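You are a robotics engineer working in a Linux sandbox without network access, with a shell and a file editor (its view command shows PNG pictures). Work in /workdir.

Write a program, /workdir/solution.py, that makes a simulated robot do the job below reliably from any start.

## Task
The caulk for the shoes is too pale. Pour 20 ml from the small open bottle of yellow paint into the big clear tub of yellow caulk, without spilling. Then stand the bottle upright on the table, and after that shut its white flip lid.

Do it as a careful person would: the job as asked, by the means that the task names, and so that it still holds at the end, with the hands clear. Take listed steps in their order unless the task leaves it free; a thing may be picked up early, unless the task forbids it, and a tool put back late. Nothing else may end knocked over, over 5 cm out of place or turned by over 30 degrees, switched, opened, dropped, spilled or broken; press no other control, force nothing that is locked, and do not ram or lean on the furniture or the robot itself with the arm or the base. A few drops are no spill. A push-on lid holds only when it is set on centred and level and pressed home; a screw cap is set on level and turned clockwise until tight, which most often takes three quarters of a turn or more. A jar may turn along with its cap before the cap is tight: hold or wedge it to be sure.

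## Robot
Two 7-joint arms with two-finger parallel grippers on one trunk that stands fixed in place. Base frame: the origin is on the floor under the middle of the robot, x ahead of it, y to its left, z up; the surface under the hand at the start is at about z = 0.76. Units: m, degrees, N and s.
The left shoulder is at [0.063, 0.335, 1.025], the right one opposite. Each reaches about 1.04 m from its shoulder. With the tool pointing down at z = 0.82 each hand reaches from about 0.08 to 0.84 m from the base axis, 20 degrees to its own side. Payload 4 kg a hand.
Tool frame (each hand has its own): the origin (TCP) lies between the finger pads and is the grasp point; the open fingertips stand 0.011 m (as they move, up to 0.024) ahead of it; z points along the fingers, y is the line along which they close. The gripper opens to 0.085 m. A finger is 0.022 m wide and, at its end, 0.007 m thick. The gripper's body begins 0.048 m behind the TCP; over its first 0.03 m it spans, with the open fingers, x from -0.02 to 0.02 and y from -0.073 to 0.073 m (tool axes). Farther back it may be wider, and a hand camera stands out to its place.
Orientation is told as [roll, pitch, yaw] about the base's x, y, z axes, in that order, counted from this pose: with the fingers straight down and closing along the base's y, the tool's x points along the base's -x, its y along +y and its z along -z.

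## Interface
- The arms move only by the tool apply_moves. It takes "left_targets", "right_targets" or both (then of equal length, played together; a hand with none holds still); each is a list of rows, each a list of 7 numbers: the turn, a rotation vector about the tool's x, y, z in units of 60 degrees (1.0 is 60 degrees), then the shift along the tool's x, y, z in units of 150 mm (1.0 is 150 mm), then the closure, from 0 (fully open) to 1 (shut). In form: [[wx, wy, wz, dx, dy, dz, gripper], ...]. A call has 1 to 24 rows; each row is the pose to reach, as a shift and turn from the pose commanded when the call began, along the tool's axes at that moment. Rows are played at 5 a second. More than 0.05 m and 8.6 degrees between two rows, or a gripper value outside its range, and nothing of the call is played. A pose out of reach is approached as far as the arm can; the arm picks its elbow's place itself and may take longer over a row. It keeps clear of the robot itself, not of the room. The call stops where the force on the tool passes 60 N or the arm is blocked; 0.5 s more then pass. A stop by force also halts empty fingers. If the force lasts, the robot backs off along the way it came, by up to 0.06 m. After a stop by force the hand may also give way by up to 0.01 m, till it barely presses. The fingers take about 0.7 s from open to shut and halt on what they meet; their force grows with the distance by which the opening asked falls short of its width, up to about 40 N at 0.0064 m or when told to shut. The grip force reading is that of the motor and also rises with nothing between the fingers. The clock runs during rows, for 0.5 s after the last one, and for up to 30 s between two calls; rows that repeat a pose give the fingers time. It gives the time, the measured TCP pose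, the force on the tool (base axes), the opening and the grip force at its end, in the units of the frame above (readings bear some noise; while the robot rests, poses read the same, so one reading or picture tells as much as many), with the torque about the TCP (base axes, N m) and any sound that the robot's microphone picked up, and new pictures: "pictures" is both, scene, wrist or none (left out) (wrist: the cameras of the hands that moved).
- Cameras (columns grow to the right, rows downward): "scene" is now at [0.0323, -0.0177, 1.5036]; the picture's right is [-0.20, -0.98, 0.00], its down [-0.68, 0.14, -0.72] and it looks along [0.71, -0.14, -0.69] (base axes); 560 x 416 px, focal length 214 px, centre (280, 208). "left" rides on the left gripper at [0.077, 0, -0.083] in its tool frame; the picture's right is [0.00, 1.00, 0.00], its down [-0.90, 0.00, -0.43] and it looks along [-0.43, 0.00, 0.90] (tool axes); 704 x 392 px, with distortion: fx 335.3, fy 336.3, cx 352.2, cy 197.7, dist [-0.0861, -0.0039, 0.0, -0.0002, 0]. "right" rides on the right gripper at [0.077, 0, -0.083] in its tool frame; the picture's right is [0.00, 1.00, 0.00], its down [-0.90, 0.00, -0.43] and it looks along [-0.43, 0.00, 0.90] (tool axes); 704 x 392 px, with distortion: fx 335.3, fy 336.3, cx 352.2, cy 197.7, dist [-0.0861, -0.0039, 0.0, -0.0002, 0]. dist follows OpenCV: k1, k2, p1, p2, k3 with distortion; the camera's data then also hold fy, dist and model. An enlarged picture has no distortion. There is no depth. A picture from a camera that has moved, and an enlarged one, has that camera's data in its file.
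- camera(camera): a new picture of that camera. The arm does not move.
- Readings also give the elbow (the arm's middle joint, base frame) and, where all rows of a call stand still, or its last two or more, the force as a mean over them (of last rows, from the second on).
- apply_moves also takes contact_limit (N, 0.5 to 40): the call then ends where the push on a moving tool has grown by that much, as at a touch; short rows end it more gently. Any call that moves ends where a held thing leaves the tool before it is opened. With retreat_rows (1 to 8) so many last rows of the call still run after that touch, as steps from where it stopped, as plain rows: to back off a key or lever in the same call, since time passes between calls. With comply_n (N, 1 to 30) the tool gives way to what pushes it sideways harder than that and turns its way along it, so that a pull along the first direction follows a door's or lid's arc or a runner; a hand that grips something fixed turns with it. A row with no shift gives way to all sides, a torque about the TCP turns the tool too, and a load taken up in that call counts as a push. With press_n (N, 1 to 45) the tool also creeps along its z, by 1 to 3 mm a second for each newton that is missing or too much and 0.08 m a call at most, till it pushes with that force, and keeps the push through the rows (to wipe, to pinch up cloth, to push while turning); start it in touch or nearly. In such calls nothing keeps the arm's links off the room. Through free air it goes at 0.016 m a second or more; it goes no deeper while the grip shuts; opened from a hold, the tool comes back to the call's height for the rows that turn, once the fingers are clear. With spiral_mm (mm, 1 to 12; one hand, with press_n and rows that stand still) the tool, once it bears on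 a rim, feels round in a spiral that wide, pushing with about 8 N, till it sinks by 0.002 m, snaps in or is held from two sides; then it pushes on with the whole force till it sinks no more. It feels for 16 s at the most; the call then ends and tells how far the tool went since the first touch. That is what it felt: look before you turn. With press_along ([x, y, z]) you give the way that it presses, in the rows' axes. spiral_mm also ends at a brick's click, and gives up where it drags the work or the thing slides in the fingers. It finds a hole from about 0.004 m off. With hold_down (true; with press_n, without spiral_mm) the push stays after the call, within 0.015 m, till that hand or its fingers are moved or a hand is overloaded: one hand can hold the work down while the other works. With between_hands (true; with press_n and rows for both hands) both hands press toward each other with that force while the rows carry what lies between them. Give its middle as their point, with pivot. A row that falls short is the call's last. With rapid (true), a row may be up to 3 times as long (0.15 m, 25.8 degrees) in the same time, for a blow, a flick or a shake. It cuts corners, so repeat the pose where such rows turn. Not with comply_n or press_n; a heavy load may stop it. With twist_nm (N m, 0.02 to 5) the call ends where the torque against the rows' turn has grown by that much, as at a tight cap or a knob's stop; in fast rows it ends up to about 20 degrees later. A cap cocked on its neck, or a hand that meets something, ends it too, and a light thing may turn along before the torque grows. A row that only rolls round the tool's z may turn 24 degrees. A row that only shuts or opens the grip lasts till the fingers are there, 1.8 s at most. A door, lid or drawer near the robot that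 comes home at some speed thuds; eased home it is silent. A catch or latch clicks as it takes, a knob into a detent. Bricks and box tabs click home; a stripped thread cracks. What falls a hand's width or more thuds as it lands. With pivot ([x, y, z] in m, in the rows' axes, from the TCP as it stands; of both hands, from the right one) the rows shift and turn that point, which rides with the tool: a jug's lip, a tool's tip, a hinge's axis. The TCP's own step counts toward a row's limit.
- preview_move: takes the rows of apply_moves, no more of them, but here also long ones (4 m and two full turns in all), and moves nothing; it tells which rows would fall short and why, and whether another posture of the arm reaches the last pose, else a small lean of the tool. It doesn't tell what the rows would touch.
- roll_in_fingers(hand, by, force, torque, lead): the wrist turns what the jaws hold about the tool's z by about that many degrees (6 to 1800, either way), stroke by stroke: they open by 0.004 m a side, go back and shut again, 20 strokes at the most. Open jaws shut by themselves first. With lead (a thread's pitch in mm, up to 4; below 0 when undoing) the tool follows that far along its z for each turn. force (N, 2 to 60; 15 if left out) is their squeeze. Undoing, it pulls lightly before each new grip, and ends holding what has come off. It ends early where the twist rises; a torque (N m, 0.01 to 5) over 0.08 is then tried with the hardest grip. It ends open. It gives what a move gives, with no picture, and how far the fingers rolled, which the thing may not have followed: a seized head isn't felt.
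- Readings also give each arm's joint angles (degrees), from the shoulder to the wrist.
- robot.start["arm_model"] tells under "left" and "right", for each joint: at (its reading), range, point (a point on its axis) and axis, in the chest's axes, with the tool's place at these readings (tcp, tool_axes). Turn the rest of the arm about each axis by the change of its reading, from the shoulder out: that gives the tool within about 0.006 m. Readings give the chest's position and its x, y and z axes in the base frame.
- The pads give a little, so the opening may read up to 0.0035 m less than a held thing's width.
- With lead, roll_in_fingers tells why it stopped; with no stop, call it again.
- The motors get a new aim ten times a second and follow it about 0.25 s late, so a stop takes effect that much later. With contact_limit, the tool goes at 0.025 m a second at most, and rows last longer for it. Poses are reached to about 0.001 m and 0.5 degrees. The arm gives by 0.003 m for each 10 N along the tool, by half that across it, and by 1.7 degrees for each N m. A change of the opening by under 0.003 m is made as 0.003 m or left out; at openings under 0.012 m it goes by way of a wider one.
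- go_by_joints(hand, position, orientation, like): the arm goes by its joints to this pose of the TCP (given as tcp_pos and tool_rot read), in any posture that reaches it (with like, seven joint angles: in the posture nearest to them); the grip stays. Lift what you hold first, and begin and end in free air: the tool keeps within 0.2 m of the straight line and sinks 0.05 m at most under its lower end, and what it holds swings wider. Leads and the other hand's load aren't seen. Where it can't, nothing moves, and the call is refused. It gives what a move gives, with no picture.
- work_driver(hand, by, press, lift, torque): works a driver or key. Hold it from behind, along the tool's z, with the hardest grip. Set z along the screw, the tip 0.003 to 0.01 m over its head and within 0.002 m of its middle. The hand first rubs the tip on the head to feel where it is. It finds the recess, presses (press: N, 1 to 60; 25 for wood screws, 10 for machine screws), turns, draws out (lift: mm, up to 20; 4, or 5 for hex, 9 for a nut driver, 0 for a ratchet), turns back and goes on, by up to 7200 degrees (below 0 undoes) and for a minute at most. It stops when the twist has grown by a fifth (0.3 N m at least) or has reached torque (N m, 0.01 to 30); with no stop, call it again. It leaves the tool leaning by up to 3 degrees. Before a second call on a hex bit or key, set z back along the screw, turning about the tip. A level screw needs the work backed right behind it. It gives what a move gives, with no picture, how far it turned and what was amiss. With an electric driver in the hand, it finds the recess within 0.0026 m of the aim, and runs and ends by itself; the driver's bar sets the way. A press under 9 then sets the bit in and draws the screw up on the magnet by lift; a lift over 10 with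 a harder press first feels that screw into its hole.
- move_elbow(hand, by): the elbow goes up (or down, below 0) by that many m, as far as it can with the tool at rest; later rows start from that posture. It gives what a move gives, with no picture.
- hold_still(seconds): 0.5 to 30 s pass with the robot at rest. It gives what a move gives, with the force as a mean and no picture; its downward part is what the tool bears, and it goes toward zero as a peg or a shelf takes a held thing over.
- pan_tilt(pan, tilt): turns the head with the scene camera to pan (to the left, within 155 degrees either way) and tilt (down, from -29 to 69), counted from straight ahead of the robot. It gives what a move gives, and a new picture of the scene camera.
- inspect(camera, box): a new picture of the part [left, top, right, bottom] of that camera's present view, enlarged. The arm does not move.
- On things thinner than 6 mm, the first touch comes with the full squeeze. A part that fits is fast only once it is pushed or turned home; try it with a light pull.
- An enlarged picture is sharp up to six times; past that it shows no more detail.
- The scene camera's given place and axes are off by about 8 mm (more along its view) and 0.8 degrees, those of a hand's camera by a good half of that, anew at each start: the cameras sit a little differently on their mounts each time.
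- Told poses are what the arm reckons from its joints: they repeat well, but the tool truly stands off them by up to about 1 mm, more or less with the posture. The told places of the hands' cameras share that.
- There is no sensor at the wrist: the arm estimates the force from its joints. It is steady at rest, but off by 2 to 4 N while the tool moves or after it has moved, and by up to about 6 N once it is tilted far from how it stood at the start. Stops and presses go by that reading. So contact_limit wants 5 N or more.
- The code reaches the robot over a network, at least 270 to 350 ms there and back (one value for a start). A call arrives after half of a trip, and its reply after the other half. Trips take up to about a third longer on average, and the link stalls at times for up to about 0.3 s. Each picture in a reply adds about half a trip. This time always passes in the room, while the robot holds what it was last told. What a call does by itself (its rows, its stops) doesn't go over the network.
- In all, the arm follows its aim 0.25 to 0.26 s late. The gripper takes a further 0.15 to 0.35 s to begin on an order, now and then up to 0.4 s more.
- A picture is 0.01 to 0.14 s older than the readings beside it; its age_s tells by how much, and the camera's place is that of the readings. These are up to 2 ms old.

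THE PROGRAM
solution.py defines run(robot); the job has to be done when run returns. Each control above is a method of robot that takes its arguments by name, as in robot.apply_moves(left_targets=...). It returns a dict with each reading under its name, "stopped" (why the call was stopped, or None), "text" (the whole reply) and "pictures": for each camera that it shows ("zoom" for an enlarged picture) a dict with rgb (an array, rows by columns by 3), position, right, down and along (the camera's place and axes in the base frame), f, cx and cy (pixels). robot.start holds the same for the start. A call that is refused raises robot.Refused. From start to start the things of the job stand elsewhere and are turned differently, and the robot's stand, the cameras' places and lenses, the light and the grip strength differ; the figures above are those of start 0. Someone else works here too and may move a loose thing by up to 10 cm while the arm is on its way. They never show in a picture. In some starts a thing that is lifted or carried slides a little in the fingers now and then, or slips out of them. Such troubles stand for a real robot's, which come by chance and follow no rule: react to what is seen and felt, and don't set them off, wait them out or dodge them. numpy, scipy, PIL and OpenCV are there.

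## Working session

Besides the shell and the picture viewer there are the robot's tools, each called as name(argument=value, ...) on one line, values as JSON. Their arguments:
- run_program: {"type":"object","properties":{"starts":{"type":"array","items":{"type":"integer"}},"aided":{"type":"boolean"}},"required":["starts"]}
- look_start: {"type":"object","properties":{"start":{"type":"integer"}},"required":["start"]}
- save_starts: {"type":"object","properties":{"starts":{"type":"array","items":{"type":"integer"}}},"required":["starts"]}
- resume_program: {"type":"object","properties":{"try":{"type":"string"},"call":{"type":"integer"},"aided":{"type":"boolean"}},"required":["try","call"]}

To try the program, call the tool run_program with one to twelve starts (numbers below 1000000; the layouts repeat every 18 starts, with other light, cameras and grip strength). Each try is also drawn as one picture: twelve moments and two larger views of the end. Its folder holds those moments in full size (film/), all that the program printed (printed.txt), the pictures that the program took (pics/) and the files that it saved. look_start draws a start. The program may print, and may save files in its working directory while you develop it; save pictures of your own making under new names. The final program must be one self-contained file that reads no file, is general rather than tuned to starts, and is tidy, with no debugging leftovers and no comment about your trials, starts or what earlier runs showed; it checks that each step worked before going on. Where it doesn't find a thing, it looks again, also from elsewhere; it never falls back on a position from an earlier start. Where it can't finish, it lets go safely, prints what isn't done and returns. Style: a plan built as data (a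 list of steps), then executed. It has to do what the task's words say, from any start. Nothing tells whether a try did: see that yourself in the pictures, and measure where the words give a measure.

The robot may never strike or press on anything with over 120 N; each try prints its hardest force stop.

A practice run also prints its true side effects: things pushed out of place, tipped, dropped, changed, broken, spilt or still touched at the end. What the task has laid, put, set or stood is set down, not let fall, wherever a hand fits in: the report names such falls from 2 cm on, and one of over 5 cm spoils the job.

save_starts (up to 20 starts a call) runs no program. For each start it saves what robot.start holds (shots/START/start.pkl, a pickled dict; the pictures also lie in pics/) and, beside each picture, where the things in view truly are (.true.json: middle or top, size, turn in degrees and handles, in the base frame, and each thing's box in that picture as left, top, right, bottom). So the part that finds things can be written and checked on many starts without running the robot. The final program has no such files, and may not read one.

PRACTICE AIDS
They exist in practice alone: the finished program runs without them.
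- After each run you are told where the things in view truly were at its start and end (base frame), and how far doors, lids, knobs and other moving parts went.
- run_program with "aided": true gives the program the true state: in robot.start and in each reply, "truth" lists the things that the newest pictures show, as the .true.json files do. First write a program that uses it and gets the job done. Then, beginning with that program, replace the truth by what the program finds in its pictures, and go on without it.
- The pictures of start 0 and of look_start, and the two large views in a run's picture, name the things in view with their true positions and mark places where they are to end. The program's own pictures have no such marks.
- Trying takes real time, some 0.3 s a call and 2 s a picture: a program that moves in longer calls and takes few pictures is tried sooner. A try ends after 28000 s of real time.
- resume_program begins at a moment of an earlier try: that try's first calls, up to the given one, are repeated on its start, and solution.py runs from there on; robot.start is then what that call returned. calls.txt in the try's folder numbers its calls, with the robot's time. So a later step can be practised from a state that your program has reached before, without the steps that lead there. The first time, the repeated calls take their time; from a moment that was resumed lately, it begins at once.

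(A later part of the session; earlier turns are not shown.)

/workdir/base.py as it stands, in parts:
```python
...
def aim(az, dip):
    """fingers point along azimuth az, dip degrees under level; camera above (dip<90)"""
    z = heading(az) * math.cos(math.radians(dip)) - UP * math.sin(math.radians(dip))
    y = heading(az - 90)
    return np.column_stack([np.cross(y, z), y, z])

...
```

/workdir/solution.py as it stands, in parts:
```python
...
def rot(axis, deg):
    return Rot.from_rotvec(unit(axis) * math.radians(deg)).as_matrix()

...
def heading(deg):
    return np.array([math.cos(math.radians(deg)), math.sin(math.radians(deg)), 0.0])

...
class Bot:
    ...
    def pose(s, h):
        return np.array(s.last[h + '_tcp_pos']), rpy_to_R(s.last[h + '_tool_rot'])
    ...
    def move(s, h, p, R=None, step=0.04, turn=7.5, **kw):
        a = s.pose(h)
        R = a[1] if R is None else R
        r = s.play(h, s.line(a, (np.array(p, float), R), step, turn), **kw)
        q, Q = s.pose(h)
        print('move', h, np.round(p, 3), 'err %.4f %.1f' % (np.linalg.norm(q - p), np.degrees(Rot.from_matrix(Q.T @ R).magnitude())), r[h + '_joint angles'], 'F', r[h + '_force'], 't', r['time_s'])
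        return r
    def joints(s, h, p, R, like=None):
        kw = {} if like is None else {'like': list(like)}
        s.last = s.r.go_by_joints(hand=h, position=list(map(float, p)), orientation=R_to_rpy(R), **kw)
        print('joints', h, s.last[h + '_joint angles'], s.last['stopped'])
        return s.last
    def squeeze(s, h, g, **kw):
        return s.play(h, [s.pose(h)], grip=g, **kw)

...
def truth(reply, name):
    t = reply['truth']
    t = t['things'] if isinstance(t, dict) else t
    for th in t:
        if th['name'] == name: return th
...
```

run_program(starts=[0], aided=true)

```text
start 0: the program ran to its end; ended at 22 s after 10 calls; force stops 0; side effects: none; picture: runs/003_start0/film.png
truly, at the start (base frame, m): paint bottle middle [0.724, 0.074, 0.811], turned 16.0 degrees; ice cream tub middle [0.473, -0.16, 0.828], turned 104.0 degrees; craft table top [0.76, -0.025, 0.76], turned -90.0 degrees; flip lid middle [0.717, 0.099, 0.872], turned to 128.0 degrees (shut 0.0, open 150.0); plastic spatula middle [0.67, -0.233, 0.764], turned 27.0 degrees
truly, at the end (base frame, m): paint bottle middle [0.724, 0.074, 0.811], turned 16.0 degrees; ice cream tub middle [0.473, -0.16, 0.828], turned 104.0 degrees; craft table top [0.76, -0.025, 0.76], turned -90.0 degrees; flip lid middle [0.717, 0.099, 0.872], turned to 128.0 degrees (shut 0.0, open 150.0); gun trigger middle [0.693, 0.315, 0.779], turned to -0.0 degrees (shut 0.0, open 42.0); caulking gun middle [0.751, 0.285, 0.782], turned -43.0 degrees; half-used caulk cartridge middle [0.834, 0.255, 0.788], turned -44.0 degrees; plunger rod middle [0.712, 0.373, 0.789], slid to 0.1072 (shut 0.0, open 0.2); clear square lid middle [0.91, 0.08, 0.763], turned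 -68.0 degrees; plastic spoon middle [0.933, 0.125, 0.766], turned -20.0 degrees; plastic spatula middle [0.67, -0.233, 0.764], turned 27.0 degrees; caulked platform shoe middle [0.841, -0.187, 0.866], turned -66.0 degrees; shoe strap middle [0.845, -0.196, 0.892], turned to -58.0 degrees (shut -58.0, open 70.0); jar cap middle [1.017, -0.002, 0.825], turned -88.0 degrees; square bead jar middle [1.017, -0.002, 0.794], turned -88.0 degrees; foil dish middle [0.92, 0.408, 0.773], turned -90.0 degrees
truly, parts that move: flip lid turns from 0 (shut) to 150 (open) degrees: 128 at the start, 128 to 128 on the way, 128 at the end; gun trigger turns from 0 (shut) to 42 (open) degrees: -0 at the start, -0 to -0 on the way, -0 at the end; plunger rod slides from 0 (shut) to 200 (open) mm: 107.2 at the start, 107.2 to 107.2 on the way, 107.2 at the end; shoe strap turns from -58 (shut) to 70 (open) degrees: -58 at the start, -58 to -58 on the way, -58 at the end; release tab turns from 0 (shut) to 10 (open) degrees: -0 at the start, -0 to -0 on the way, -0 at the end
 -44.0, 'tilt': 78, 'foot_top_z': [0.759, 0.817]}, {'name': 'caulking gun', 'centre': [0.751, 0.285, 0.782], 'size': [0.331, 0.058, 0.13], 'yaw': -43.0, 'tilt': 79, 'foot_top_z': [0.741, 0.823]}, {'name': 'clear square lid', 'centre': [0.91, 0.08, 0.763], 'size': [0.083, 0.083, 0.006], 'yaw': -68.0, 'tilt': 0, 'foot_top_z': [0.76, 0.766]}, {'name': 'plastic spoon', 'centre': [0.933, 0.125, 0.766], 'size': [0.172, 0.034, 0.012], 'yaw': -20.0, 'tilt': 4, 'foot_top_z': [0.759, 0.774]}, {'name': 'caulked platform shoe', 'centre': [0.841, -0.187, 0.866], 'size': [0.202, 0.085, 0.212], 'yaw': -66.0, 'tilt': 0, 'foot_top_z': [0.76, 0.972]}, {'name': 'plunger rod', 'centre': [0.712, 0.373, 0.789], 'handles': [[0.601, 0.509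, 0.794]], 'moves': 'slides', 'axis': [0.73, -0.69, 0.0], 'now': 0.1072, 'shut_open': [0.0, 0.2]}, {'name': 'shoe strap', 'centre': [0.845, -0.196, 0.892], 'moves': 'turns', 'axis': [-0.91, -0.41, 0.0], 'pivot': [0.835, -0.173, 0.923], 'now': -58.0, 'shut_open': [-58.0, 70.0]}, {'name': 'release tab', 'centre': [0.693, 0.389, 0.789], 'moves': 'turns', 'axis': [-0.13, -0.14, 0.98], 'pivot': [0.705, 0.401, 0.792], 'now': -0.0, 'shut_open': [0.0, 10.0]}, {'name': 'plastic spatula', 'centre': [0.67, -0.233, 0.764], 'size': [0.168, 0.038, 0.008], 'yaw': 27.0, 'tilt': 1, 'foot_top_z': [0.76, 0.769]}, {'name': 'jar cap', 'centre': [1.017, -0.002, 0.825], 'size': [0.041, 0.041, 0.017], 'yaw': -88.0, 'tilt': 0, 'foot_top_z': [0.817, 0.834]}, {'name': 'square bead jar', 'centre': [1.017, -0.002, 0.794], 'size': [0.051, 0.051, 0.068], 'yaw': -88.0, 'tilt': 0, 'foot_top_z': [0.76, 0.828]}]
1.89 times; it has an f, cx and cy of its own {'position': array([0.5866, 0.0744, 0.993 ]), 'right': array([ 0.0022,  1.    , -0.0012]), 'down': array([ 0.9017, -0.0014,  0.4324]), 'along': array([ 0.4324, -0.002 , -0.9017]), 'f': 633.3, 'cx': 354.2, 'cy': 25.9, 'age_s': 0.052, 'rgb': (390, 704, 3)}
move left [0.624 0.124 1.011] err 0.0013 0.3 [20.7, 42.4, 2.0, 50.3, -1.4, 87.1, 160.9] F [1.7, -0.5, -0.8] t 5.4
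move left [0.724 0.134 1.035] err 0.0303 2.9 [17.3, 63.9, 3.5, 2.2, -3.4, 114.0, 155.7] F [2.1, -1.9, -1.1] t 7.5
move left [0.724 0.134 0.935] err 0.0843 76.3 [15.6, 65.4, 8.9, 1.2, -12.9, 114.4, 145.6] F [0.8, -0.7, -0.4] t 12.9
move left [0.626 0.13  0.872] err 0.0017 0.1 [19.5, 51.1, 13.5, 131.0, -157.9, 74.9, 170.2] F [-0.8, -0.8, 0.1] t 18.9
move left [0.608 0.095 0.852] err 0.0286 14.7 [28.9, 56.0, 13.7, 133.2, -174.9, 82.7, 169.4] F [-1.6, -1.3, 0.3] t 21.1
```

```bash
cd /workdir; ls runs/003_start0 runs/003_start0/*/; cut -c1-700 runs/003_start0/printed.txt | head -40; cat runs/003_start0/calls.txt | cut -c1-200
```

```text
runs/003_start0:
calls.txt
film
film.png
pics
printed.txt
solution.py

runs/003_start0/film/:
00_0s.png
01_0s.png
02_5s.png
03_5s.png
04_13s.png
05_13s.png
06_19s.png
07_19s.png
08_21s.png
09_21s.png
10_22s.png
11_22s.png

runs/003_start0/pics/:
000_left.json
000_left.png
000_right.json
000_right.png
000_scene.json
000_scene.png
001_left.json
001_left.png
002_zoom.json
002_zoom.png
006_left.json
006_left.png
006_scene.json
006_scene.png
007_zoom.json
007_zoom.png
008_left.json
008_left.png
008_scene.json
008_scene.png
009_zoom.json
009_zoom.png
010_left.json
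010_left.png
010_scene.json
010_scene.png
011_zoom.json
011_zoom.png
/workdir/runs/003_start0 ['.link', 'solution.py', 'printed.txt', 'pics'] True
[{'name': 'paint bottle', 'centre': [0.724, 0.074, 0.811], 'size': [0.033, 0.033, 0.102], 'yaw': 16.0, 'tilt': 0, 'foot_top_z': [0.76, 0.862]}, {'name': 'ice cream tub', 'centre': [0.473, -0.16, 0.828], 'size': [0.189, 0.116, 0.136], 'yaw': 104.0, 'tilt': 0, 'foot_top_z': [0.76, 0.896]}, {'name': 'craft table', 'top': [0.76, -0.025, 0.76], 'size': [2.01, 0.92], 'yaw': -90.0}, {'name': 'flip lid', 'centre': [0.717, 0.099, 0.872], 'handles': [[0.714, 0.108, 0.884]], 'moves': 'turns', 'axis': [-0.96, -0.28, 0.0], 'pivot': [0.72, 0.088, 0.862], 'now': 128.0, 'shut_open': [0.0, 150.0]}, {'name': 'plastic spatula', 'centre': [0.67, -0.233, 0.764], 'size': [0.168, 0.038, 0.008], 'yaw': 27.0, 'tilt'
[[-1.00000000e+00 -1.83697020e-16  6.12323400e-17]
 [-1.83697020e-16  1.00000000e+00  0.00000000e+00]
 [-6.12323400e-17 -7.49879891e-33 -1.00000000e+00]]
move left [0.664 0.074 0.911] err 0.0007 0.1 [23.1, 55.1, 1.0, 43.0, -0.9, 81.9, 157.7] F [1.5, -2.0, -0.2] t 3.1
time_s: 3.1
left_tcp_pos: [0.6645, 0.0744, 0.9112]
left_tool_rot: [0.0, 0.1, 0.0]
left_force: [1.5, -2.0, -0.2]
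left_wrist_torque: [0.29, 0.3, 0.08]
left_gripper_width: 0.0852
left_gripper_force: 0.0
left_joint angles: [23.1, 55.1, 1.0, 43.0, -0.9, 81.9, 157.7]
left_elbow: [0.38, 0.1992, 1.2649]
right_tcp_pos: [0.414, -0.1998, 1.1069]
right_tool_rot: [0.0, 0.0, 0.0]
right_force: [-0.2, 0.1, 0.1]
right_wrist_torque: [0.0, 0.02, -0.03]
right_gripper_width: 0.0852
right_gripper_force: 0.2
right_joint angles: [-25.9, 17.3, -62.5, 84.3, 15.3, 87.5, 143.9]
right_elbow: [0.1639, -0.3899, 1.4281]
left joints allow a turn about the tool's z of: [20.0, -350.0]
chest position: [0.0001, 0.0, 1.0248]
chest axes: [[1.0, 0.0, 0.0], [0.0, 1.0, 0.0], [0.0, 0.0, 1.0]]
head pan, tilt: [-11.4, 43.6]
[{'name': 'paint bottle', 'centre': [0.724, 0.074, 0.811], 'size': [0.033, 0.033, 0.102], 'yaw': 16.0, 'tilt': 0, 'foot_top_z': [0.76, 0.862]}, {'name': 'ice cream tub', 'centre': [0.473, -0.16, 0.828], 'size': [0.189, 0.116, 0.136], 'yaw': 104.0, 'tilt': 0, 'foot_top_z': [0.76, 0.896]}, {'name': 'craft table', 'top': [0.76, -0.025, 0.76], 'size': [2.01, 0.92], 'yaw': -90.0}, {'name': 'flip lid', 'centre': [0.717, 0.099, 0.872], 'handles': [[0.714, 0.108, 0.884]], 'moves': 'turns', 'axis': [-0.96, -0.28, 0.0], 'pivot': [0.72, 0.088, 0.862], 'now': 128.0, 'shut_open': [0.0, 150.0]}, {'name': 'gun trigger', 'centre': [0.693, 0.315, 0.779], 'handles': [[0.694, 0.298, 0.776]], 'moves': 'turns', 
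1.89 times; it has an f, cx and cy of its own {'position': array([0.5866, 0.0744, 0.993 ]), 'right': array([ 0.0022,  1.    , -0.0012]), 'down': array([ 0.9017, -0.0014,  0.4324]), 'along': array([ 0.4324, -0.002 , -0.9017]), 'f': 633.3, 'cx': 354.2, 'cy': 25.9, 'age_s': 0.052, 'rgb': (390, 704, 3)}
move left [0.624 0.124 1.011] err 0.0013 0.3 [20.7, 42.4, 2.0, 50.3, -1.4, 87.1, 160.9] F [1.7, -0.5, -0.8] t 5.4
move left [0.724 0.134 1.035] err 0.0303 2.9 [17.3, 63.9, 3.5, 2.2, -3.4, 114.0, 155.7] F [2.1, -1.9, -1.1] t 7.5
move left [0.724 0.134 0.935] err 0.0843 76.3 [15.6, 65.4, 8.9, 1.2, -12.9, 114.4, 145.6] F [0.8, -0.7, -0.4] t 12.9
move left [0.626 0.13  0.872] err 0.0017 0.1 [19.5, 51.1, 13.5, 131.0, -157.9, 74.9, 170.2] F [-0.8, -0.8, 0.1] t 18.9
move left [0.608 0.095 0.852] err 0.0286 14.7 [28.9, 56.0, 13.7, 133.2, -174.9, 82.7, 169.4] F [-1.6, -1.3, 0.3] t 21.1
1 3.1 s apply_moves
2 3.7 s inspect
3 5.4 s apply_moves
4 7.5 s apply_moves
5 12.9 s apply_moves
6 13.6 s inspect
7 18.9 s apply_moves
8 19.6 s inspect
9 21.1 s apply_moves
10 21.9 s inspect
```

View /workdir/runs/003_start0/film.png

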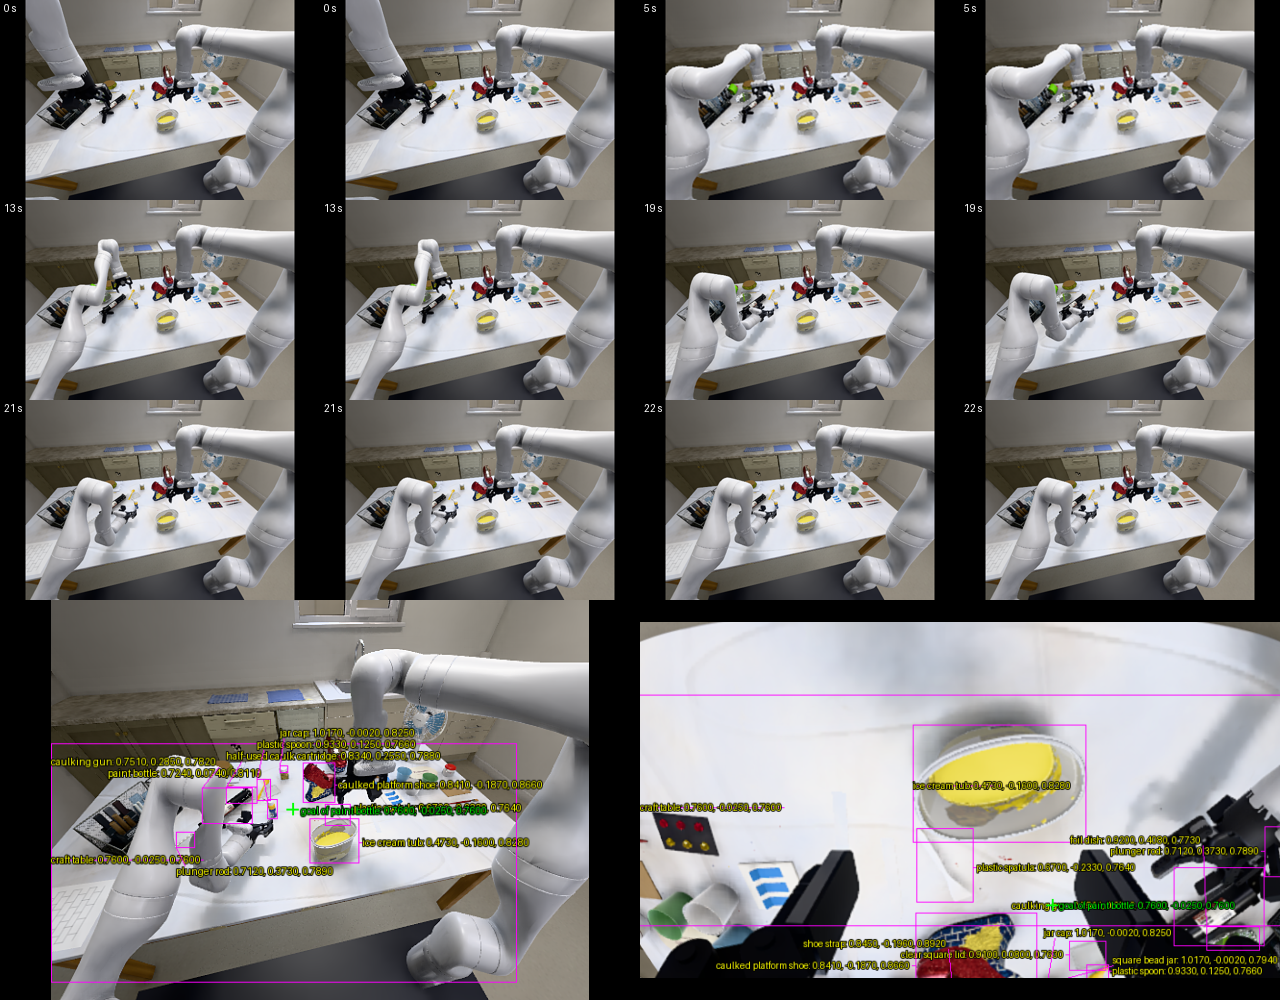

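```bash
cd /workdir; cat > mont.py <<'E'
import sys
from PIL import Image, ImageDraw
out,cols,scale=sys.argv[1],int(sys.argv[2]),float(sys.argv[3])
ims=[Image.open(f).convert('RGB') for f in sys.argv[4:]]
w=int(max(i.width for i in ims)*scale);h=int(max(i.height for i in ims)*scale)
W=Image.new('RGB',(w*cols,h*((len(ims)+cols-1)//cols)))
for k,i in enumerate(ims):
    i=i.resize((int(i.width*scale),int(i.height*scale)),Image.LANCZOS)
    ImageDraw.Draw(i).text((3,3),'/'.join(sys.argv[4+k].split('/')[-3::2]),fill=(255,0,0))
    W.paste(i,(w*(k%cols),h*(k//cols)))
W.save(out)
E
P=runs/003_start0/pics; python3 mont.py pics/a.png 2 1 $P/001_left.png $P/002_zoom.png $P/008_left.png $P/009_zoom.png $P/010_left.png $P/011_zoom.png
```

```text
(no output)
```

View /workdir/pics/a.png

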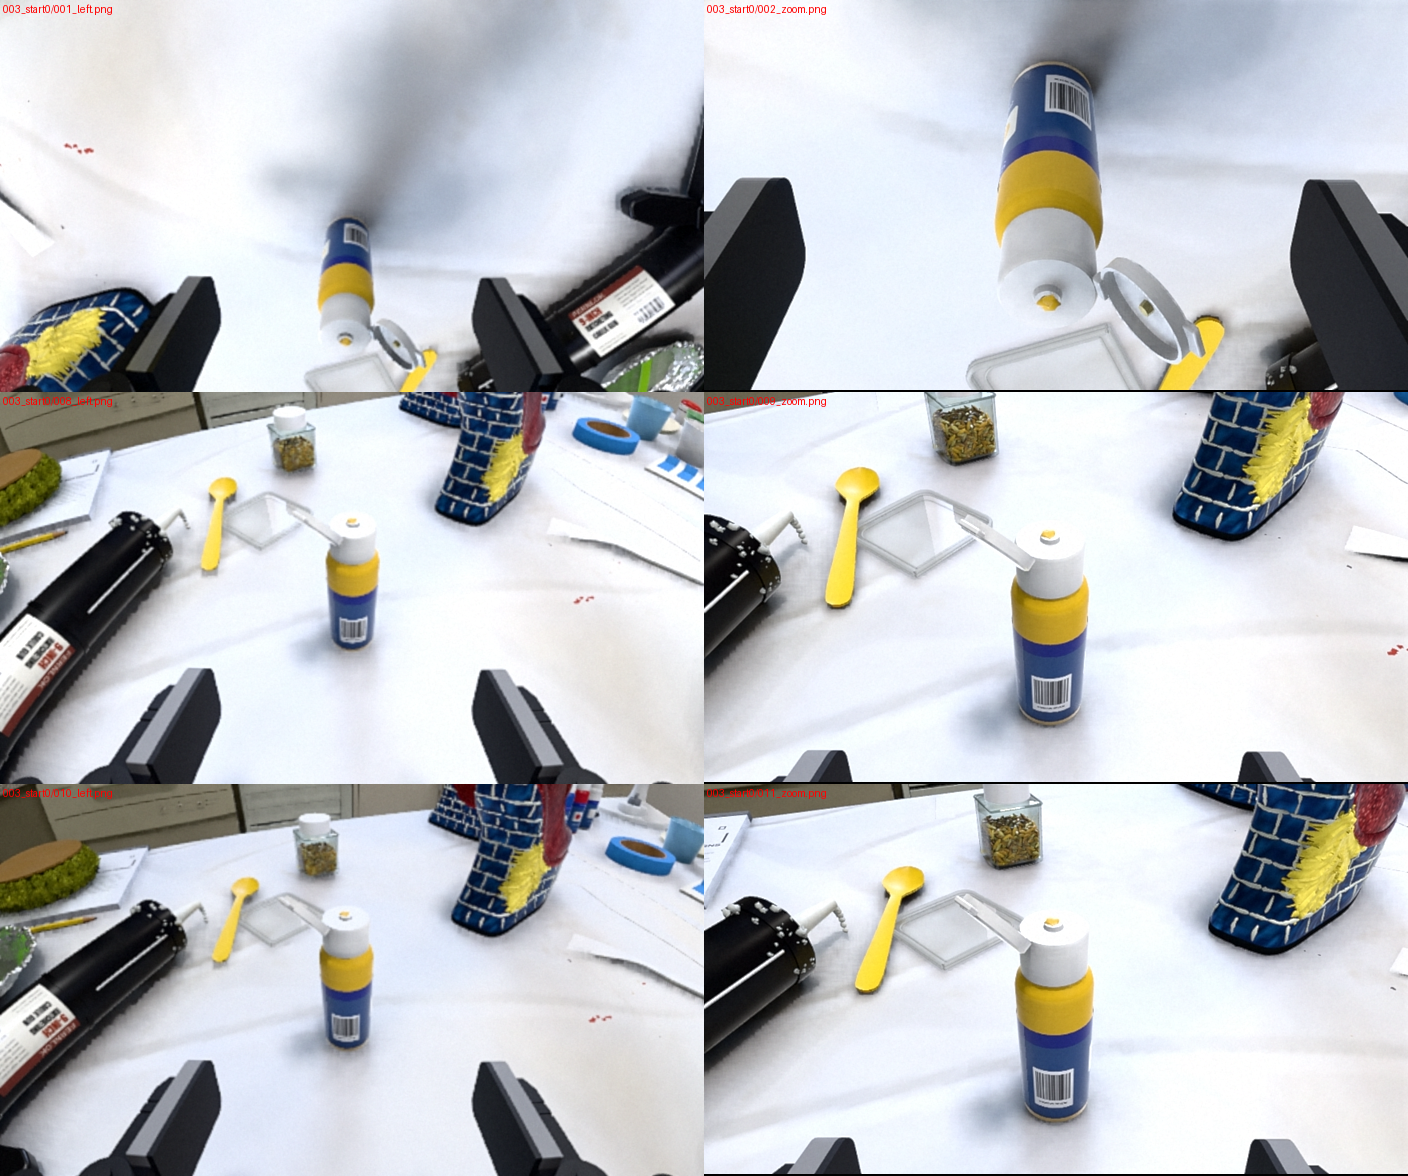

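```bash
cd /workdir; cat > kin.py <<'E'

class Kin:
    """Joint model of one arm, from robot.start['arm_model']."""
    def __init__(s, start, hand):
        m = start['arm_model'][hand]
        C, o = np.array(start['chest axes']).T, np.array(start['chest position'])
        s.at = np.radians(m['at'])
        s.lo, s.hi = np.radians(m['range']).T
        s.point = np.array(m['point']) @ C.T + o
        ax = np.array(m['axis']) @ C.T
        s.axis = ax / np.linalg.norm(ax, axis=1)[:, None]
        s.tcp = C @ m['tcp'] + o
        s.R = Rot.from_matrix(C @ np.array(m['tool_axes']).T).as_matrix()
        s.K = [np.cross(np.eye(3), a) for a in s.axis]
        s.K2 = [k @ k for k in s.K]
    def fk(s, q):
        R, t = np.eye(3), np.zeros(3)
        P, A = np.zeros((7, 3)), np.zeros((7, 3))
        for i, d in enumerate(q - s.at):
            P[i], A[i] = R @ s.point[i] + t, R @ s.axis[i]
            R = R @ (np.eye(3) + math.sin(d) * s.K[i] + (1 - math.cos(d)) * s.K2[i])
            t = P[i] - R @ s.point[i]
        return R @ s.tcp + t, R @ s.R, P, A
    def ik(s, p, R, q, margin=4, iters=60):
        lo, hi = s.lo + math.radians(margin), s.hi - math.radians(margin)
        q = np.clip(q, lo, hi)
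        for _ in range(iters):
            c, Q, P, A = s.fk(q)
            e = np.r_[p - c, 0.3 * cv2.Rodrigues(R @ Q.T)[0].ravel()]
            if np.linalg.norm(e) < 5e-4: return q
            J = np.vstack([np.cross(A, c - P).T, 0.3 * A.T])
            for _ in range(2):
                d = J.T @ np.linalg.solve(J @ J.T + 1e-4 * np.eye(6), e)
                stuck = ((q <= lo) & (d < 0)) | ((q >= hi) & (d > 0))
                if not stuck.any(): break
                J[:, stuck] = 0
            q = np.clip(q + d * min(1, 0.4 / (np.abs(d).max() + 1e-9)), lo, hi)
        return None
E
cat base.py kin.py > lib.py
cat > t1.py <<'E'
from lib import *
import pickle
d=pickle.load(open('shots/0/start.pkl','rb'))
np.set_printoptions(precision=3,suppress=True,linewidth=150)
for h in ['left','right']:
    k=Kin(d,h)
    print(k.fk(np.zeros(7)))
k=Kin(d,'left')
print(k.fk(np.radians([19.5, 51.1, 13.5, 131.0, -157.9, 74.9, 170.2])), aim(-30,20))
rng=np.random.default_rng(0)
for az,dip in [(16,20),(-30,30),(-74,40)]:
  print(az,dip)
  for i in range(15):
    q=k.ik(np.array([.724,.074,.82]),aim(az,dip),rng.uniform(k.lo,k.hi)*.8)
    if q is not None: print(np.degrees(q).round(), k.fk(q)[2][[3,5]].ravel())
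E
python3 t1.py
```

```text
(array([0.06 , 0.329, 2.069]), array([[-1., -0., -0.],
       [ 0., -1.,  0.],
       [-0.,  0.,  1.]]), array([[0.06 , 0.33 , 0.896],
       [0.06 , 0.335, 1.025],
       [0.06 , 0.342, 1.235],
       [0.06 , 0.335, 1.446],
       [0.06 , 0.329, 1.654],
       [0.06 , 0.329, 1.76 ],
       [0.06 , 0.329, 1.927]]), array([[ 0.,  0., -1.],
       [ 0.,  1.,  0.],
       [ 0., -0.,  1.],
       [ 0.,  1.,  0.],
       [-0., -0.,  1.],
       [ 0.,  1., -0.],
       [-0.,  0.,  1.]]))
(array([ 0.06 , -0.329,  2.069]), array([[-1., -0.,  0.],
       [ 0., -1.,  0.],
       [ 0.,  0.,  1.]]), array([[ 0.06 , -0.33 ,  0.896],
       [ 0.06 , -0.335,  1.025],
       [ 0.06 , -0.342,  1.235],
       [ 0.06 , -0.335,  1.446],
       [ 0.06 , -0.329,  1.654],
       [ 0.06 , -0.329,  1.76 ],
       [ 0.06 , -0.329,  1.927]]), array([[ 0.,  0.,  1.],
       [ 0.,  1.,  0.],
       [-0., -0., -1.],
       [ 0.,  1., -0.],
       [ 0., -0., -1.],
       [ 0.,  1., -0.],
       [-0., -0., -1.]]))
(array([0.626, 0.132, 0.872]), array([[ 0.297, -0.499,  0.814],
       [-0.171, -0.866, -0.469],
       [ 0.94 ,  0.   , -0.342]]), array([[0.06 , 0.33 , 0.896],
       [0.062, 0.335, 1.025],
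       [0.218, 0.286, 1.157],
       [0.372, 0.225, 1.288],
       [0.373, 0.257, 1.082],
       [0.374, 0.277, 0.978],
       [0.511, 0.198, 0.92 ]]), array([[ 0.   ,  0.   , -1.   ],
       [ 0.334,  0.943,  0.   ],
       [ 0.734, -0.26 ,  0.628],
       [ 0.187,  0.965,  0.182],
       [ 0.012,  0.183, -0.983],
       [-0.543, -0.825, -0.16 ],
       [ 0.814, -0.469, -0.342]])) [[ 0.296 -0.5    0.814]
 [-0.171 -0.866 -0.47 ]
 [ 0.94   0.    -0.342]]
16 20
[  19.   72.  -39.   90.  130.   84. -139.] [ 0.441  0.209  1.155  0.445 -0.006  0.926]
[-104.  -93. -102.   90.  -81.    8.  -13.] [ 0.147 -0.081  0.997  0.444 -0.006  0.926]
[  77.   87.   70.   93. -162.   -2.   74.] [ 0.161 -0.078  1.041  0.444 -0.006  0.926]
[  60.   68.   32.   92.  101.   35. -164.] [ 0.259 -0.007  1.18   0.444 -0.006  0.926]
[ 17.  74. -43.  90. -48. -87.  43.] [ 0.449  0.221  1.143  0.444 -0.006  0.926]
[-108.  -82. -118.   90.   86.    8. -167.] [ 0.178 -0.071  1.08   0.444 -0.006  0.926]
[ 39.  64.  -4.  91. -67. -61.  26.] [ 0.358  0.098  1.21   0.444 -0.006  0.926]
[ 79.  93.  78.  93.  99.  -9. 167.] [ 0.147 -0.081  0.995  0.444 -0.006  0.926]
[  77.   87.   70.   93. -170.   -2.   82.] [ 0.161 -0.078  1.04   0.444 -0.006  0.926]
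[  51.   65.   17.   92.  106.   46. -160.] [ 0.302  0.035  1.203  0.445 -0.006  0.926]
-30 30
[  54.  121.  120.  107.   11.  -90. -131.] [0.282 0.051 0.801 0.492 0.208 0.975]
[-127.  -79. -110.  104.   31.  -70.  -76.] [ 0.3   -0.008  1.098  0.492  0.208  0.975]
[-136.  -66. -131.  105.   33.  -59.  -55.] [0.328 0.053 1.194 0.492 0.208 0.975]
[171. -60. 147. 107.   3. -37.  32.] [0.423 0.37  1.235 0.492 0.208 0.975]
[  60.   98.   91.  107.   24.  -81. -100.] [ 0.28  -0.024  0.962  0.492  0.208  0.975]
[ -6.  61. -34. 105.  -1. -37.  35.] [0.424 0.377 1.231 0.492 0.208 0.975]
[ 55.  77.  68. 107.  31. -68. -73.] [ 0.303 -0.003  1.111  0.492  0.208  0.975]
[-151.  -57. -155.  105.   31.  -49.  -33.] [0.36  0.141 1.252 0.492 0.208 0.975]
[171. -60. 147. 107.   3. -37.  32.] [0.423 0.37  1.235 0.492 0.208 0.975]
[ 157. -120.   66.  107.  -27.  -71.  142.] [0.401 0.465 0.818 0.492 0.208 0.975]
-74 40
[-156.  -71. -126.   71. -105.   86.  119.] [0.418 0.152 1.156 0.658 0.302 1.019]
[  16.  118.  157.   73.  -29. -112. -123.] [0.42  0.243 0.823 0.658 0.302 1.019]
[  5.  61.   5.  72. 109. -55. -61.] [0.426 0.303 1.231 0.659 0.302 1.019]
[-25.  82. -73.  70.  37.  38.  55.] [0.435 0.512 1.086 0.658 0.302 1.019]
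[ 26.  69.  50.  73.  77. -82. -60.] [0.419 0.166 1.171 0.659 0.302 1.019]
[-23.  77. -62.  70.  18.  35.  67.] [0.434 0.495 1.126 0.658 0.302 1.019]
[  32.   79.   73.   73. -120.   98.  114.] [0.416 0.117 1.096 0.658 0.302 1.019]
[  9. 120. 171.  72. 140. 106.  50.] [0.422 0.288 0.813 0.659 0.302 1.019]
[-23.  77. -62.  70.  18.  35.  66.] [0.434 0.495 1.125 0.659 0.302 1.019]
[ 166. -117.   35.   73.  108.   86.   37.] [0.428 0.416 0.839 0.659 0.302 1.019]
```

```bash
cd /workdir; cat > e2.py <<'E'
def run(robot):
    b = Bot(robot)
    B = np.array(truth(robot.start, 'paint bottle')['centre'])
    T = np.array(truth(robot.start, 'ice cream tub')['centre'])
    R = aim(10, 25)
    G = np.array([B[0], B[1], 0.76 + 0.055])
    b.joints('left', G - R[:, 2] * 0.10 + [0, 0, 0.08], R, like=[20, 60, -20, 100, -40, -60, 40])
    b.joints('right', [0.50, -0.33, 0.96], aim(95, 20), like=[50, 60, 0, 100, 0, 0, 0])
    b.move('left', G - R[:, 2] * 0.08, R, pictures='both')
    b.move('left', G, R, step=0.02)
    print(robot.hold_still(seconds=2)['text'])
    r = b.squeeze('left', 1.0, pictures='wrist')
    print(r['text'])
    b.move('left', G + [0, 0, 0.02], step=0.01)
    for s in (0.5, 2, 2, 5, 5):
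        r = robot.hold_still(seconds=s)
        print([l for l in r['text'].split('\n') if 'force' in l or 'torque' in l])
    b.move('left', G + [0, 0, 0.16], pictures='wrist')
    R = aim(-40, 25)
    b.move('left', [T[0] + 0.03, T[1] + 0.04, 0.96], R, pictures='both')
    robot.camera(camera='right')
    print(b.last['text'])
E
cat lib.py e2.py > solution.py
```

```text
(no output)
```

run_program(starts=[0], aided=true)

```text
start 0: the program ran to its end; ended at 48 s after 15 calls; force stops 0; side effects: paint yellow is still touched; picture: runs/004_start0/film.png
truly, at the start (base frame, m): paint bottle middle [0.724, 0.074, 0.811], turned 16.0 degrees; ice cream tub middle [0.473, -0.16, 0.828], turned 104.0 degrees; craft table top [0.76, -0.025, 0.76], turned -90.0 degrees; flip lid middle [0.717, 0.099, 0.872], turned to 128.0 degrees (shut 0.0, open 150.0); plastic spatula middle [0.67, -0.233, 0.764], turned 27.0 degrees
truly, at the end (base frame, m): paint bottle middle [0.502, -0.119, 0.955], turned -33.0 degrees; ice cream tub middle [0.473, -0.16, 0.828], turned 104.0 degrees; craft table top [0.76, -0.025, 0.76], turned -90.0 degrees; flip lid middle [0.517, -0.098, 1.016], turned to 128.1 degrees (shut 0.0, open 150.0); plastic spatula middle [0.67, -0.233, 0.764], turned 27.0 degrees; painter's tape strip middle [0.686, -0.552, 0.772], turned -86.0 degrees; shoe strap middle [0.845, -0.196, 0.892], turned to -58.0 degrees (shut -58.0, open 70.0); painter's tape strip middle [0.72, -0.55, 0.772], turned -86.0 degrees; glazed tile middle [0.72, -0.55, 0.763], turned -86.0 degrees; caulked platform shoe middle [0.841, -0.187, 0.866], turned -66.0 degrees; painter's tape strip middle [0.754, -0.547, 0.772], turned -86.0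 degrees; stick-on rhinestone middle [0.593, -0.661, 0.765], turned -90.0 degrees; stick-on rhinestone middle [0.633, -0.664, 0.765], turned -90.0 degrees; stick-on rhinestone middle [0.59, -0.698, 0.765], turned -90.0 degrees; rhinestone backing card middle [0.61, -0.7, 0.761], turned -95.0 degrees; stick-on rhinestone middle [0.63, -0.702, 0.765], turned -90.0 degrees
truly, parts that move: flip lid turns from 0 (shut) to 150 (open) degrees: 128 at the start, 128 to 128.1 on the way, 128.1 at the end; gun trigger turns from 0 (shut) to 42 (open) degrees: -0 at the start, -0 to -0 on the way, -0 at the end; shoe strap turns from -58 (shut) to 70 (open) degrees: -58 at the start, -58 to -58 on the way, -58 at the end; plunger rod slides from 0 (shut) to 200 (open) mm: 107.2 at the start, 107.2 to 107.2 on the way, 107.2 at the end; release tab turns from 0 (shut) to 10 (open) degrees: -0 at the start, -0 to -0 on the way, -0 at the end

['left_force: [-0.1, 0.2, -2.2]', 'left_mean force: [0.0, 0.31, -2.22]', 'left_wrist_torque: [0.11, -0.17, 0.2]', 'left_gripper_force: 39.4', 'right_force: [-1.5, 0.3, 0.2]', 'right_mean force: [-1.39, 0.29, 0.24]', 'right_wrist_torque: [-0.04, 0.1, 0.24]', 'right_gripper_force: 0.1']
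['left_force: [-0.1, 0.2, -2.1]', 'left_mean force: [-0.02, 0.32, -2.22]', 'left_wrist_torque: [0.1, -0.16, 0.19]', 'left_gripper_force: 39.1', 'right_force: [-1.3, 0.3, 0.2]', 'right_mean force: [-1.38, 0.26, 0.24]', 'right_wrist_torque: [-0.05, 0.11, 0.26]', 'right_gripper_force: 0.1']
['left_force: [0.0, 0.4, -2.2]', 'left_mean force: [-0.03, 0.34, -2.22]', 'left_wrist_torque: [0.09, -0.15, 0.17]', 'left_gripper_force: 39.7', 'right_force: [-1.4, 0.2, 0.2]', 'right_mean force: [-1.33, 0.26, 0.19]', 'right_wrist_torque: [-0.04, 0.11, 0.25]', 'right_gripper_force: 0.0']
['left_force: [0.0, 0.4, -2.2]', 'left_mean force: [-0.01, 0.35, -2.17]', 'left_wrist_torque: [0.09, -0.16, 0.18]', 'left_gripper_force: 39.7', 'right_force: [-1.3, 0.1, 0.1]', 'right_mean force: [-1.37, 0.17, 0.2]', 'right_wrist_torque: [-0.04, 0.12, 0.26]', 'right_gripper_force: 0.1']
['left_force: [0.0, 0.5, -2.0]', 'left_mean force: [0.04, 0.38, -2.17]', 'left_wrist_torque: [0.09, -0.14, 0.17]', 'left_gripper_force: 40.0', 'right_force: [-1.5, 0.3, 0.1]', 'right_mean force: [-1.41, 0.23, 0.15]', 'right_wrist_torque: [-0.04, 0.12, 0.23]', 'right_gripper_force: 0.1']
move left [0.724 0.074 0.975] err 0.0005 0.1 [14.7, 49.2, -39.4, 94.7, -65.7, -66.8, 55.7] F [-0.8, 0.8, -2.0] t 44.6
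move left [ 0.503 -0.12   0.96 ] err 0.0008 0.2 [14.8, 45.1, -50.7, 122.5, -32.0, -55.1, 46.1] F [-0.8, -1.3, -0.3] t 47.3
time_s: 47.3
left_tcp_pos: [0.5028, -0.1196, 0.9593]
left_tool_rot: [0.1, 64.8, 140.0]
left_force: [-0.8, -1.3, -0.3]
left_wrist_torque: [0.29, -0.11, 0.39]
left_gripper_width: 0.0324
left_gripper_force: 40.1
left_joint angles: [14.8, 45.1, -50.7, 122.5, -32.0, -55.1, 46.1]
left_elbow: [0.3471, 0.262, 1.3247]
right_tcp_pos: [0.5001, -0.3296, 0.9602]
right_tool_rot: [-0.3, 70.0, -85.1]
right_force: [-1.7, 0.3, 0.4]
right_wrist_torque: [-0.08, 0.13, 0.12]
right_gripper_width: 0.0852
right_gripper_force: 0.1
right_joint angles: [-63.5, 74.4, -71.5, 82.7, -1.2, 76.6, 101.8]
right_elbow: [0.231, -0.6949, 1.1438]
left joints allow a turn about the tool's z of: [350.0, -350.0]
chest position: [0.0001, 0.0, 1.0248]
chest axes: [[1.0, 0.0, -0.0001], [0.0, 1.0, 0.0], [0.0001, 0.0, 1.0]]
head pan, tilt: [-11.4, 43.6]
```

```bash
cd /workdir; cat > e3.py <<'E'
def run(robot):
    b = Bot(robot)
    T = np.array([0.473, -0.16, 0.975])
    p, R = b.pose('left')
    lip = R.T @ np.array([0, 0, 0.055])
    R = aim(-40, 25)
    def at(t):
        Q = rot(heading(-40), t) @ R
        return T - Q @ lip, Q
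    b.move('left', *at(40))
    for t in range(50, 131, 10):
        b.move('left', *at(t), turn=2.5, pictures='wrist')
        robot.camera(camera='right')
        for s in (1, 1, 2):
            r = robot.hold_still(seconds=s)
            print(t, r['time_s'], r['left_mean force'], r['left_wrist_torque'], [l for l in r['text'].split('\n') if 'sound' in l or 'heard' in l])
    print([k for k in r], r.get('truth'))
    b.move('left', *at(60))
    b.move('left', *at(0), pictures='both')
E
cat lib.py e3.py > solution.py
```

```text
(no output)
```

resume_program(try="runs/004_start0", call=14, aided=true)

```text
start 0: the program ran to its end; ended at 138 s after 48 calls; force stops 0; side effects: paint yellow is still touched; picture: runs/005_start0/film.png
truly, at the start (base frame, m): paint bottle middle [0.724, 0.074, 0.811], turned 16.0 degrees; ice cream tub middle [0.473, -0.16, 0.828], turned 104.0 degrees; craft table top [0.76, -0.025, 0.76], turned -90.0 degrees; flip lid middle [0.717, 0.099, 0.872], turned to 128.0 degrees (shut 0.0, open 150.0); plastic spatula middle [0.67, -0.233, 0.764], turned 27.0 degrees
truly, at the end (base frame, m): paint bottle middle [0.473, -0.159, 0.916], turned -33.0 degrees; ice cream tub middle [0.481, -0.152, 0.828], turned 98.0 degrees; craft table top [0.76, -0.025, 0.76], turned -90.0 degrees; flip lid middle [0.486, -0.138, 0.977], turned to 127.9 degrees (shut 0.0, open 150.0); plastic spatula middle [0.67, -0.233, 0.764], turned 27.0 degrees; painter's tape strip middle [0.686, -0.552, 0.772], turned -86.0 degrees; painter's tape strip middle [0.72, -0.55, 0.772], turned -86.0 degrees; glazed tile middle [0.72, -0.55, 0.763], turned -86.0 degrees; shoe strap middle [0.845, -0.196, 0.892], turned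 to -58.0 degrees (shut -58.0, open 70.0); caulked platform shoe middle [0.841, -0.187, 0.866], turned -66.0 degrees; painter's tape strip middle [0.754, -0.547, 0.772], turned -86.0 degrees; stick-on rhinestone middle [0.593, -0.661, 0.765], turned -90.0 degrees; stick-on rhinestone middle [0.633, -0.664, 0.765], turned -90.0 degrees; stick-on rhinestone middle [0.59, -0.698, 0.765], turned -90.0 degrees; rhinestone backing card middle [0.61, -0.7, 0.761], turned -95.0 degrees; stick-on rhinestone middle [0.63, -0.702, 0.765], turned -90.0 degrees
truly, parts that move: flip lid turns from 0 (shut) to 150 (open) degrees: 128 at the start, 127.9 to 128.1 on the way, 127.9 at the end; gun trigger turns from 0 (shut) to 42 (open) degrees: -0 at the start, -0 to -0 on the way, -0 at the end; shoe strap turns from -58 (shut) to 70 (open) degrees: -58 at the start, -58 to -58 on the way, -58 at the end; plunger rod slides from 0 (shut) to 200 (open) mm: 107.2 at the start, 107.2 to 107.2 on the way, 107.2 at the end; release tab turns from 0 (shut) to 10 (open) degrees: -0 at the start, -0 to -0 on the way, -0 at the end
 t 115.4
120 118.0 [1.0, -0.22, 0.01] [0.0, 0.02, 0.24] []
120 119.9 [1.0, -0.22, 0.03] [-0.01, 0.0, 0.24] []
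120 122.7 [1.01, -0.26, 0.04] [-0.03, 0.0, 0.26] []
move left [ 0.5   -0.128  1.01 ] err 0.0005 0.2 [65.9, 59.4, 0.6, 115.7, -44.5, -102.1, 130.5] F [0.5, -1.0, -0.3] t 124.6
130 127.3 [0.28, -0.67, -0.46] [0.11, 0.02, 0.32] []
130 129.3 [0.27, -0.71, -0.46] [0.11, 0.03, 0.32] []
130 132.2 [0.29, -0.71, -0.47] [0.11, 0.02, 0.33] []
['stopped', 'text', 'time_s', 'left_tcp_pos', 'left_tool_rot', 'left_force', 'left_mean force', 'left_wrist_torque', 'left_gripper_width', 'left_gripper_force', 'left_joint angles', 'left_elbow', 'right_tcp_pos', 'right_tool_rot', 'right_force', 'right_mean force', 'right_wrist_torque', 'right_gripper_width', 'right_gripper_force', 'right_joint angles', 'right_elbow', 'chest position', 'chest axes', 'head pan, tilt', 'truth', 'pictures'] [{'name': 'paint bottle', 'centre': [0.502, -0.125, 1.013], 'size': [0.033, 0.033, 0.102], 'yaw': -45.0, 'tilt': 130, 'foot_top_z': [0.966, 1.059]}, {'name': 'ice cream tub', 'centre': [0.481, -0.152, 0.828], 'size': [0.189, 0.116, 0.136], 'yaw': 98.0, 'tilt': 0, 'foot_top_z': [0.76, 0.896]}, {'name': 'craft table', 'top': [0.76, -0.025, 0.76], 'size': [2.01, 0.92], 'yaw': -90.0}, {'name': 'flip lid', 'centre': [0.458, -0.172, 0.992], 'handles': [[0.448, -0.182, 0.993]], 'moves': 'turns', 'axis': [-0.71, 0.7, -0.09], 'pivot': [0.469, -0.161, 0.991], 'now': 127.9, 'shut_open': [0.0, 150.0]}, {'name': 'plastic spatula', 'centre': [0.67, -0.233, 0.764], 'size': [0.168, 0.038, 0.008], 'yaw': 27.0, 'tilt': 1, 'foot_top_z': [0.76, 0.769]}, {'name': 'glazed tile', 'centre': [0.72, -0.55, 0.763], 'size': [0.11, 0.11, 0.006], 'yaw': -86.0, 'tilt': 0, 'foot_top_z': [0.76, 0.766]}, {'name': 'shoe strap', 'centre': [0.845, -0.196, 0.892], 'moves': 'turns', 'axis': [-0.91, -0.41, 0.0], 'pivot': [0.835, -0.173, 0.923], 'now':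 -58.0, 'shut_open': [-58.0, 70.0]}, {'name': 'caulked platform shoe', 'centre': [0.841, -0.187, 0.866], 'size': [0.202, 0.085, 0.212], 'yaw': -66.0, 'tilt': 0, 'foot_top_z': [0.76, 0.972]}, {'name': 'rhinestone backing card', 'centre': [0.61, -0.7, 0.761], 'size': [0.12, 0.08, 0.002], 'yaw': -95.0, 'tilt': 0, 'foot_top_z': [0.76, 0.762]}]
move left [ 0.504 -0.124  0.948] err 0.0004 0.2 [48.4, 50.3, -25.7, 116.8, -49.3, -81.8, 87.5] F [0.2, -2.0, 1.7] t 135.0
move left [ 0.473 -0.16   0.92 ] err 0.0011 0.4 [25.1, 51.9, -48.0, 120.7, -33.4, -64.6, 44.5] F [1.4, -0.1, -0.1] t 137.8
```

```bash
cd /workdir; cut -c1-200 runs/005_start0/printed.txt | head -48; P=runs/005_start0/pics; ls $P | grep png | tr '\n' ' '; python3 mont.py pics/a.png 4 0.6 $(ls $P/*_left.png $P/*_right.png | sort | tail -19)
```

```text
move left [ 0.496 -0.133  0.933] err 0.0057 0.9 [41.7, 48.8, -32.7, 118.0, -46.0, -75.4, 73.7] F [-1.4, -2.2, 6.2] t 49.7
move left [ 0.5   -0.128  0.94 ] err 0.0025 1.1 [44.4, 49.3, -30.7, 117.1, -48.9, -77.8, 81.2] F [-4.8, -2.8, 7.7] t 51.4
50 54.1 [-4.55, -3.17, 7.23] [0.07, 0.59, 0.43] []
50 56.0 [-4.52, -2.89, 7.3] [0.1, 0.59, 0.41] []
50 58.9 [-4.47, -2.65, 7.34] [0.12, 0.56, 0.42] []
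move left [ 0.504 -0.124  0.948] err 0.0060 0.7 [48.0, 50.8, -25.9, 116.6, -49.3, -81.9, 87.8] F [-1.6, -2.5, 0.4] t 60.7
60 63.3 [-1.07, -0.99, 3.13] [0.02, 0.28, 0.47] []
60 65.2 [-1.05, -0.99, 3.16] [0.02, 0.3, 0.47] []
60 68.0 [-1.06, -0.99, 3.18] [0.02, 0.34, 0.47] []
move left [ 0.506 -0.121  0.956] err 0.0011 0.6 [51.8, 51.9, -21.9, 116.2, -49.6, -86.3, 93.6] F [-0.7, -1.4, -2.0] t 69.7
70 72.3 [-0.65, -1.44, -1.63] [0.02, 0.05, 0.43] []
70 74.2 [-0.64, -1.44, -1.64] [0.01, 0.03, 0.44] []
70 77.0 [-0.61, -1.46, -1.65] [0.01, 0.05, 0.4] []
move left [ 0.508 -0.119  0.965] err 0.0006 0.3 [54.0, 52.7, -19.3, 116.0, -49.6, -89.3, 100.4] F [1.5, -0.5, -0.3] t 78.7
80 81.3 [1.36, -0.38, -0.09] [0.06, 0.01, 0.32] []
80 83.2 [1.37, -0.37, -0.09] [0.06, 0.0, 0.33] []
80 86.2 [1.36, -0.37, -0.06] [0.07, 0.02, 0.32] []
move left [ 0.509 -0.118  0.975] err 0.0007 0.4 [57.1, 53.9, -15.3, 115.3, -49.9, -92.0, 107.2] F [0.9, -0.3, 0.2] t 88.0
90 90.7 [0.56, -0.01, -0.06] [0.09, 0.04, 0.25] []
90 92.5 [0.55, -0.02, -0.04] [0.09, 0.02, 0.24] []
90 95.4 [0.55, -0.02, -0.02] [0.09, 0.04, 0.25] []
move left [ 0.508 -0.119  0.985] err 0.0009 0.5 [59.5, 55.3, -11.3, 115.3, -48.8, -95.1, 112.3] F [-2.1, -0.7, 0.4] t 97.1
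100 99.6 [-2.11, -0.77, 0.39] [0.04, 0.09, 0.51] []
100 101.5 [-2.07, -0.79, 0.43] [0.04, 0.1, 0.51] []
100 104.4 [-2.06, -0.79, 0.44] [0.04, 0.08, 0.52] []
move left [ 0.506 -0.121  0.994] err 0.0007 0.5 [61.3, 56.4, -8.0, 115.6, -47.2, -97.6, 119.2] F [-0.1, -2.5, 1.4] t 106.2
110 108.9 [-0.02, -2.49, 1.35] [0.14, 0.33, 0.63] []
110 110.8 [-0.02, -2.49, 1.33] [0.15, 0.36, 0.64] []
110 113.7 [-0.02, -2.49, 1.37] [0.13, 0.33, 0.62] []
move left [ 0.504 -0.124  1.003] err 0.0004 0.4 [63.6, 57.8, -3.9, 115.5, -46.1, -99.9, 124.5] F [0.8, -0.1, 0.4] t 115.4
120 118.0 [1.0, -0.22, 0.01] [0.0, 0.02, 0.24] []
120 119.9 [1.0, -0.22, 0.03] [-0.01, 0.0, 0.24] []
120 122.7 [1.01, -0.26, 0.04] [-0.03, 0.0, 0.26] []
move left [ 0.5   -0.128  1.01 ] err 0.0005 0.2 [65.9, 59.4, 0.6, 115.7, -44.5, -102.1, 130.5] F [0.5, -1.0, -0.3] t 124.6
130 127.3 [0.28, -0.67, -0.46] [0.11, 0.02, 0.32] []
130 129.3 [0.27, -0.71, -0.46] [0.11, 0.03, 0.32] []
130 132.2 [0.29, -0.71, -0.47] [0.11, 0.02, 0.33] []
['stopped', 'text', 'time_s', 'left_tcp_pos', 'left_tool_rot', 'left_force', 'left_mean force', 'left_wrist_torque', 'left_gripper_width', 'left_gripper_force', 'left_joint angles', 'left_elbow', 'rig
move left [ 0.504 -0.124  0.948] err 0.0004 0.2 [48.4, 50.3, -25.7, 116.8, -49.3, -81.8, 87.5] F [0.2, -2.0, 1.7] t 135.0
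move left [ 0.473 -0.16   0.92 ] err 0.0011 0.4 [25.1, 51.9, -48.0, 120.7, -33.4, -64.6, 44.5] F [1.4, -0.1, -0.1] t 137.8
021_left.png 021_scene.png 023_left.png 024_right.png 029_left.png 031_right.png 036_left.png 037_right.png 042_left.png 043_right.png 049_left.png 050_right.png 055_left.png 056_right.png 062_left.png 063_right.png 068_left.png 069_right.png 074_left.png 076_right.png 082_left.png 082_scene.png 
```

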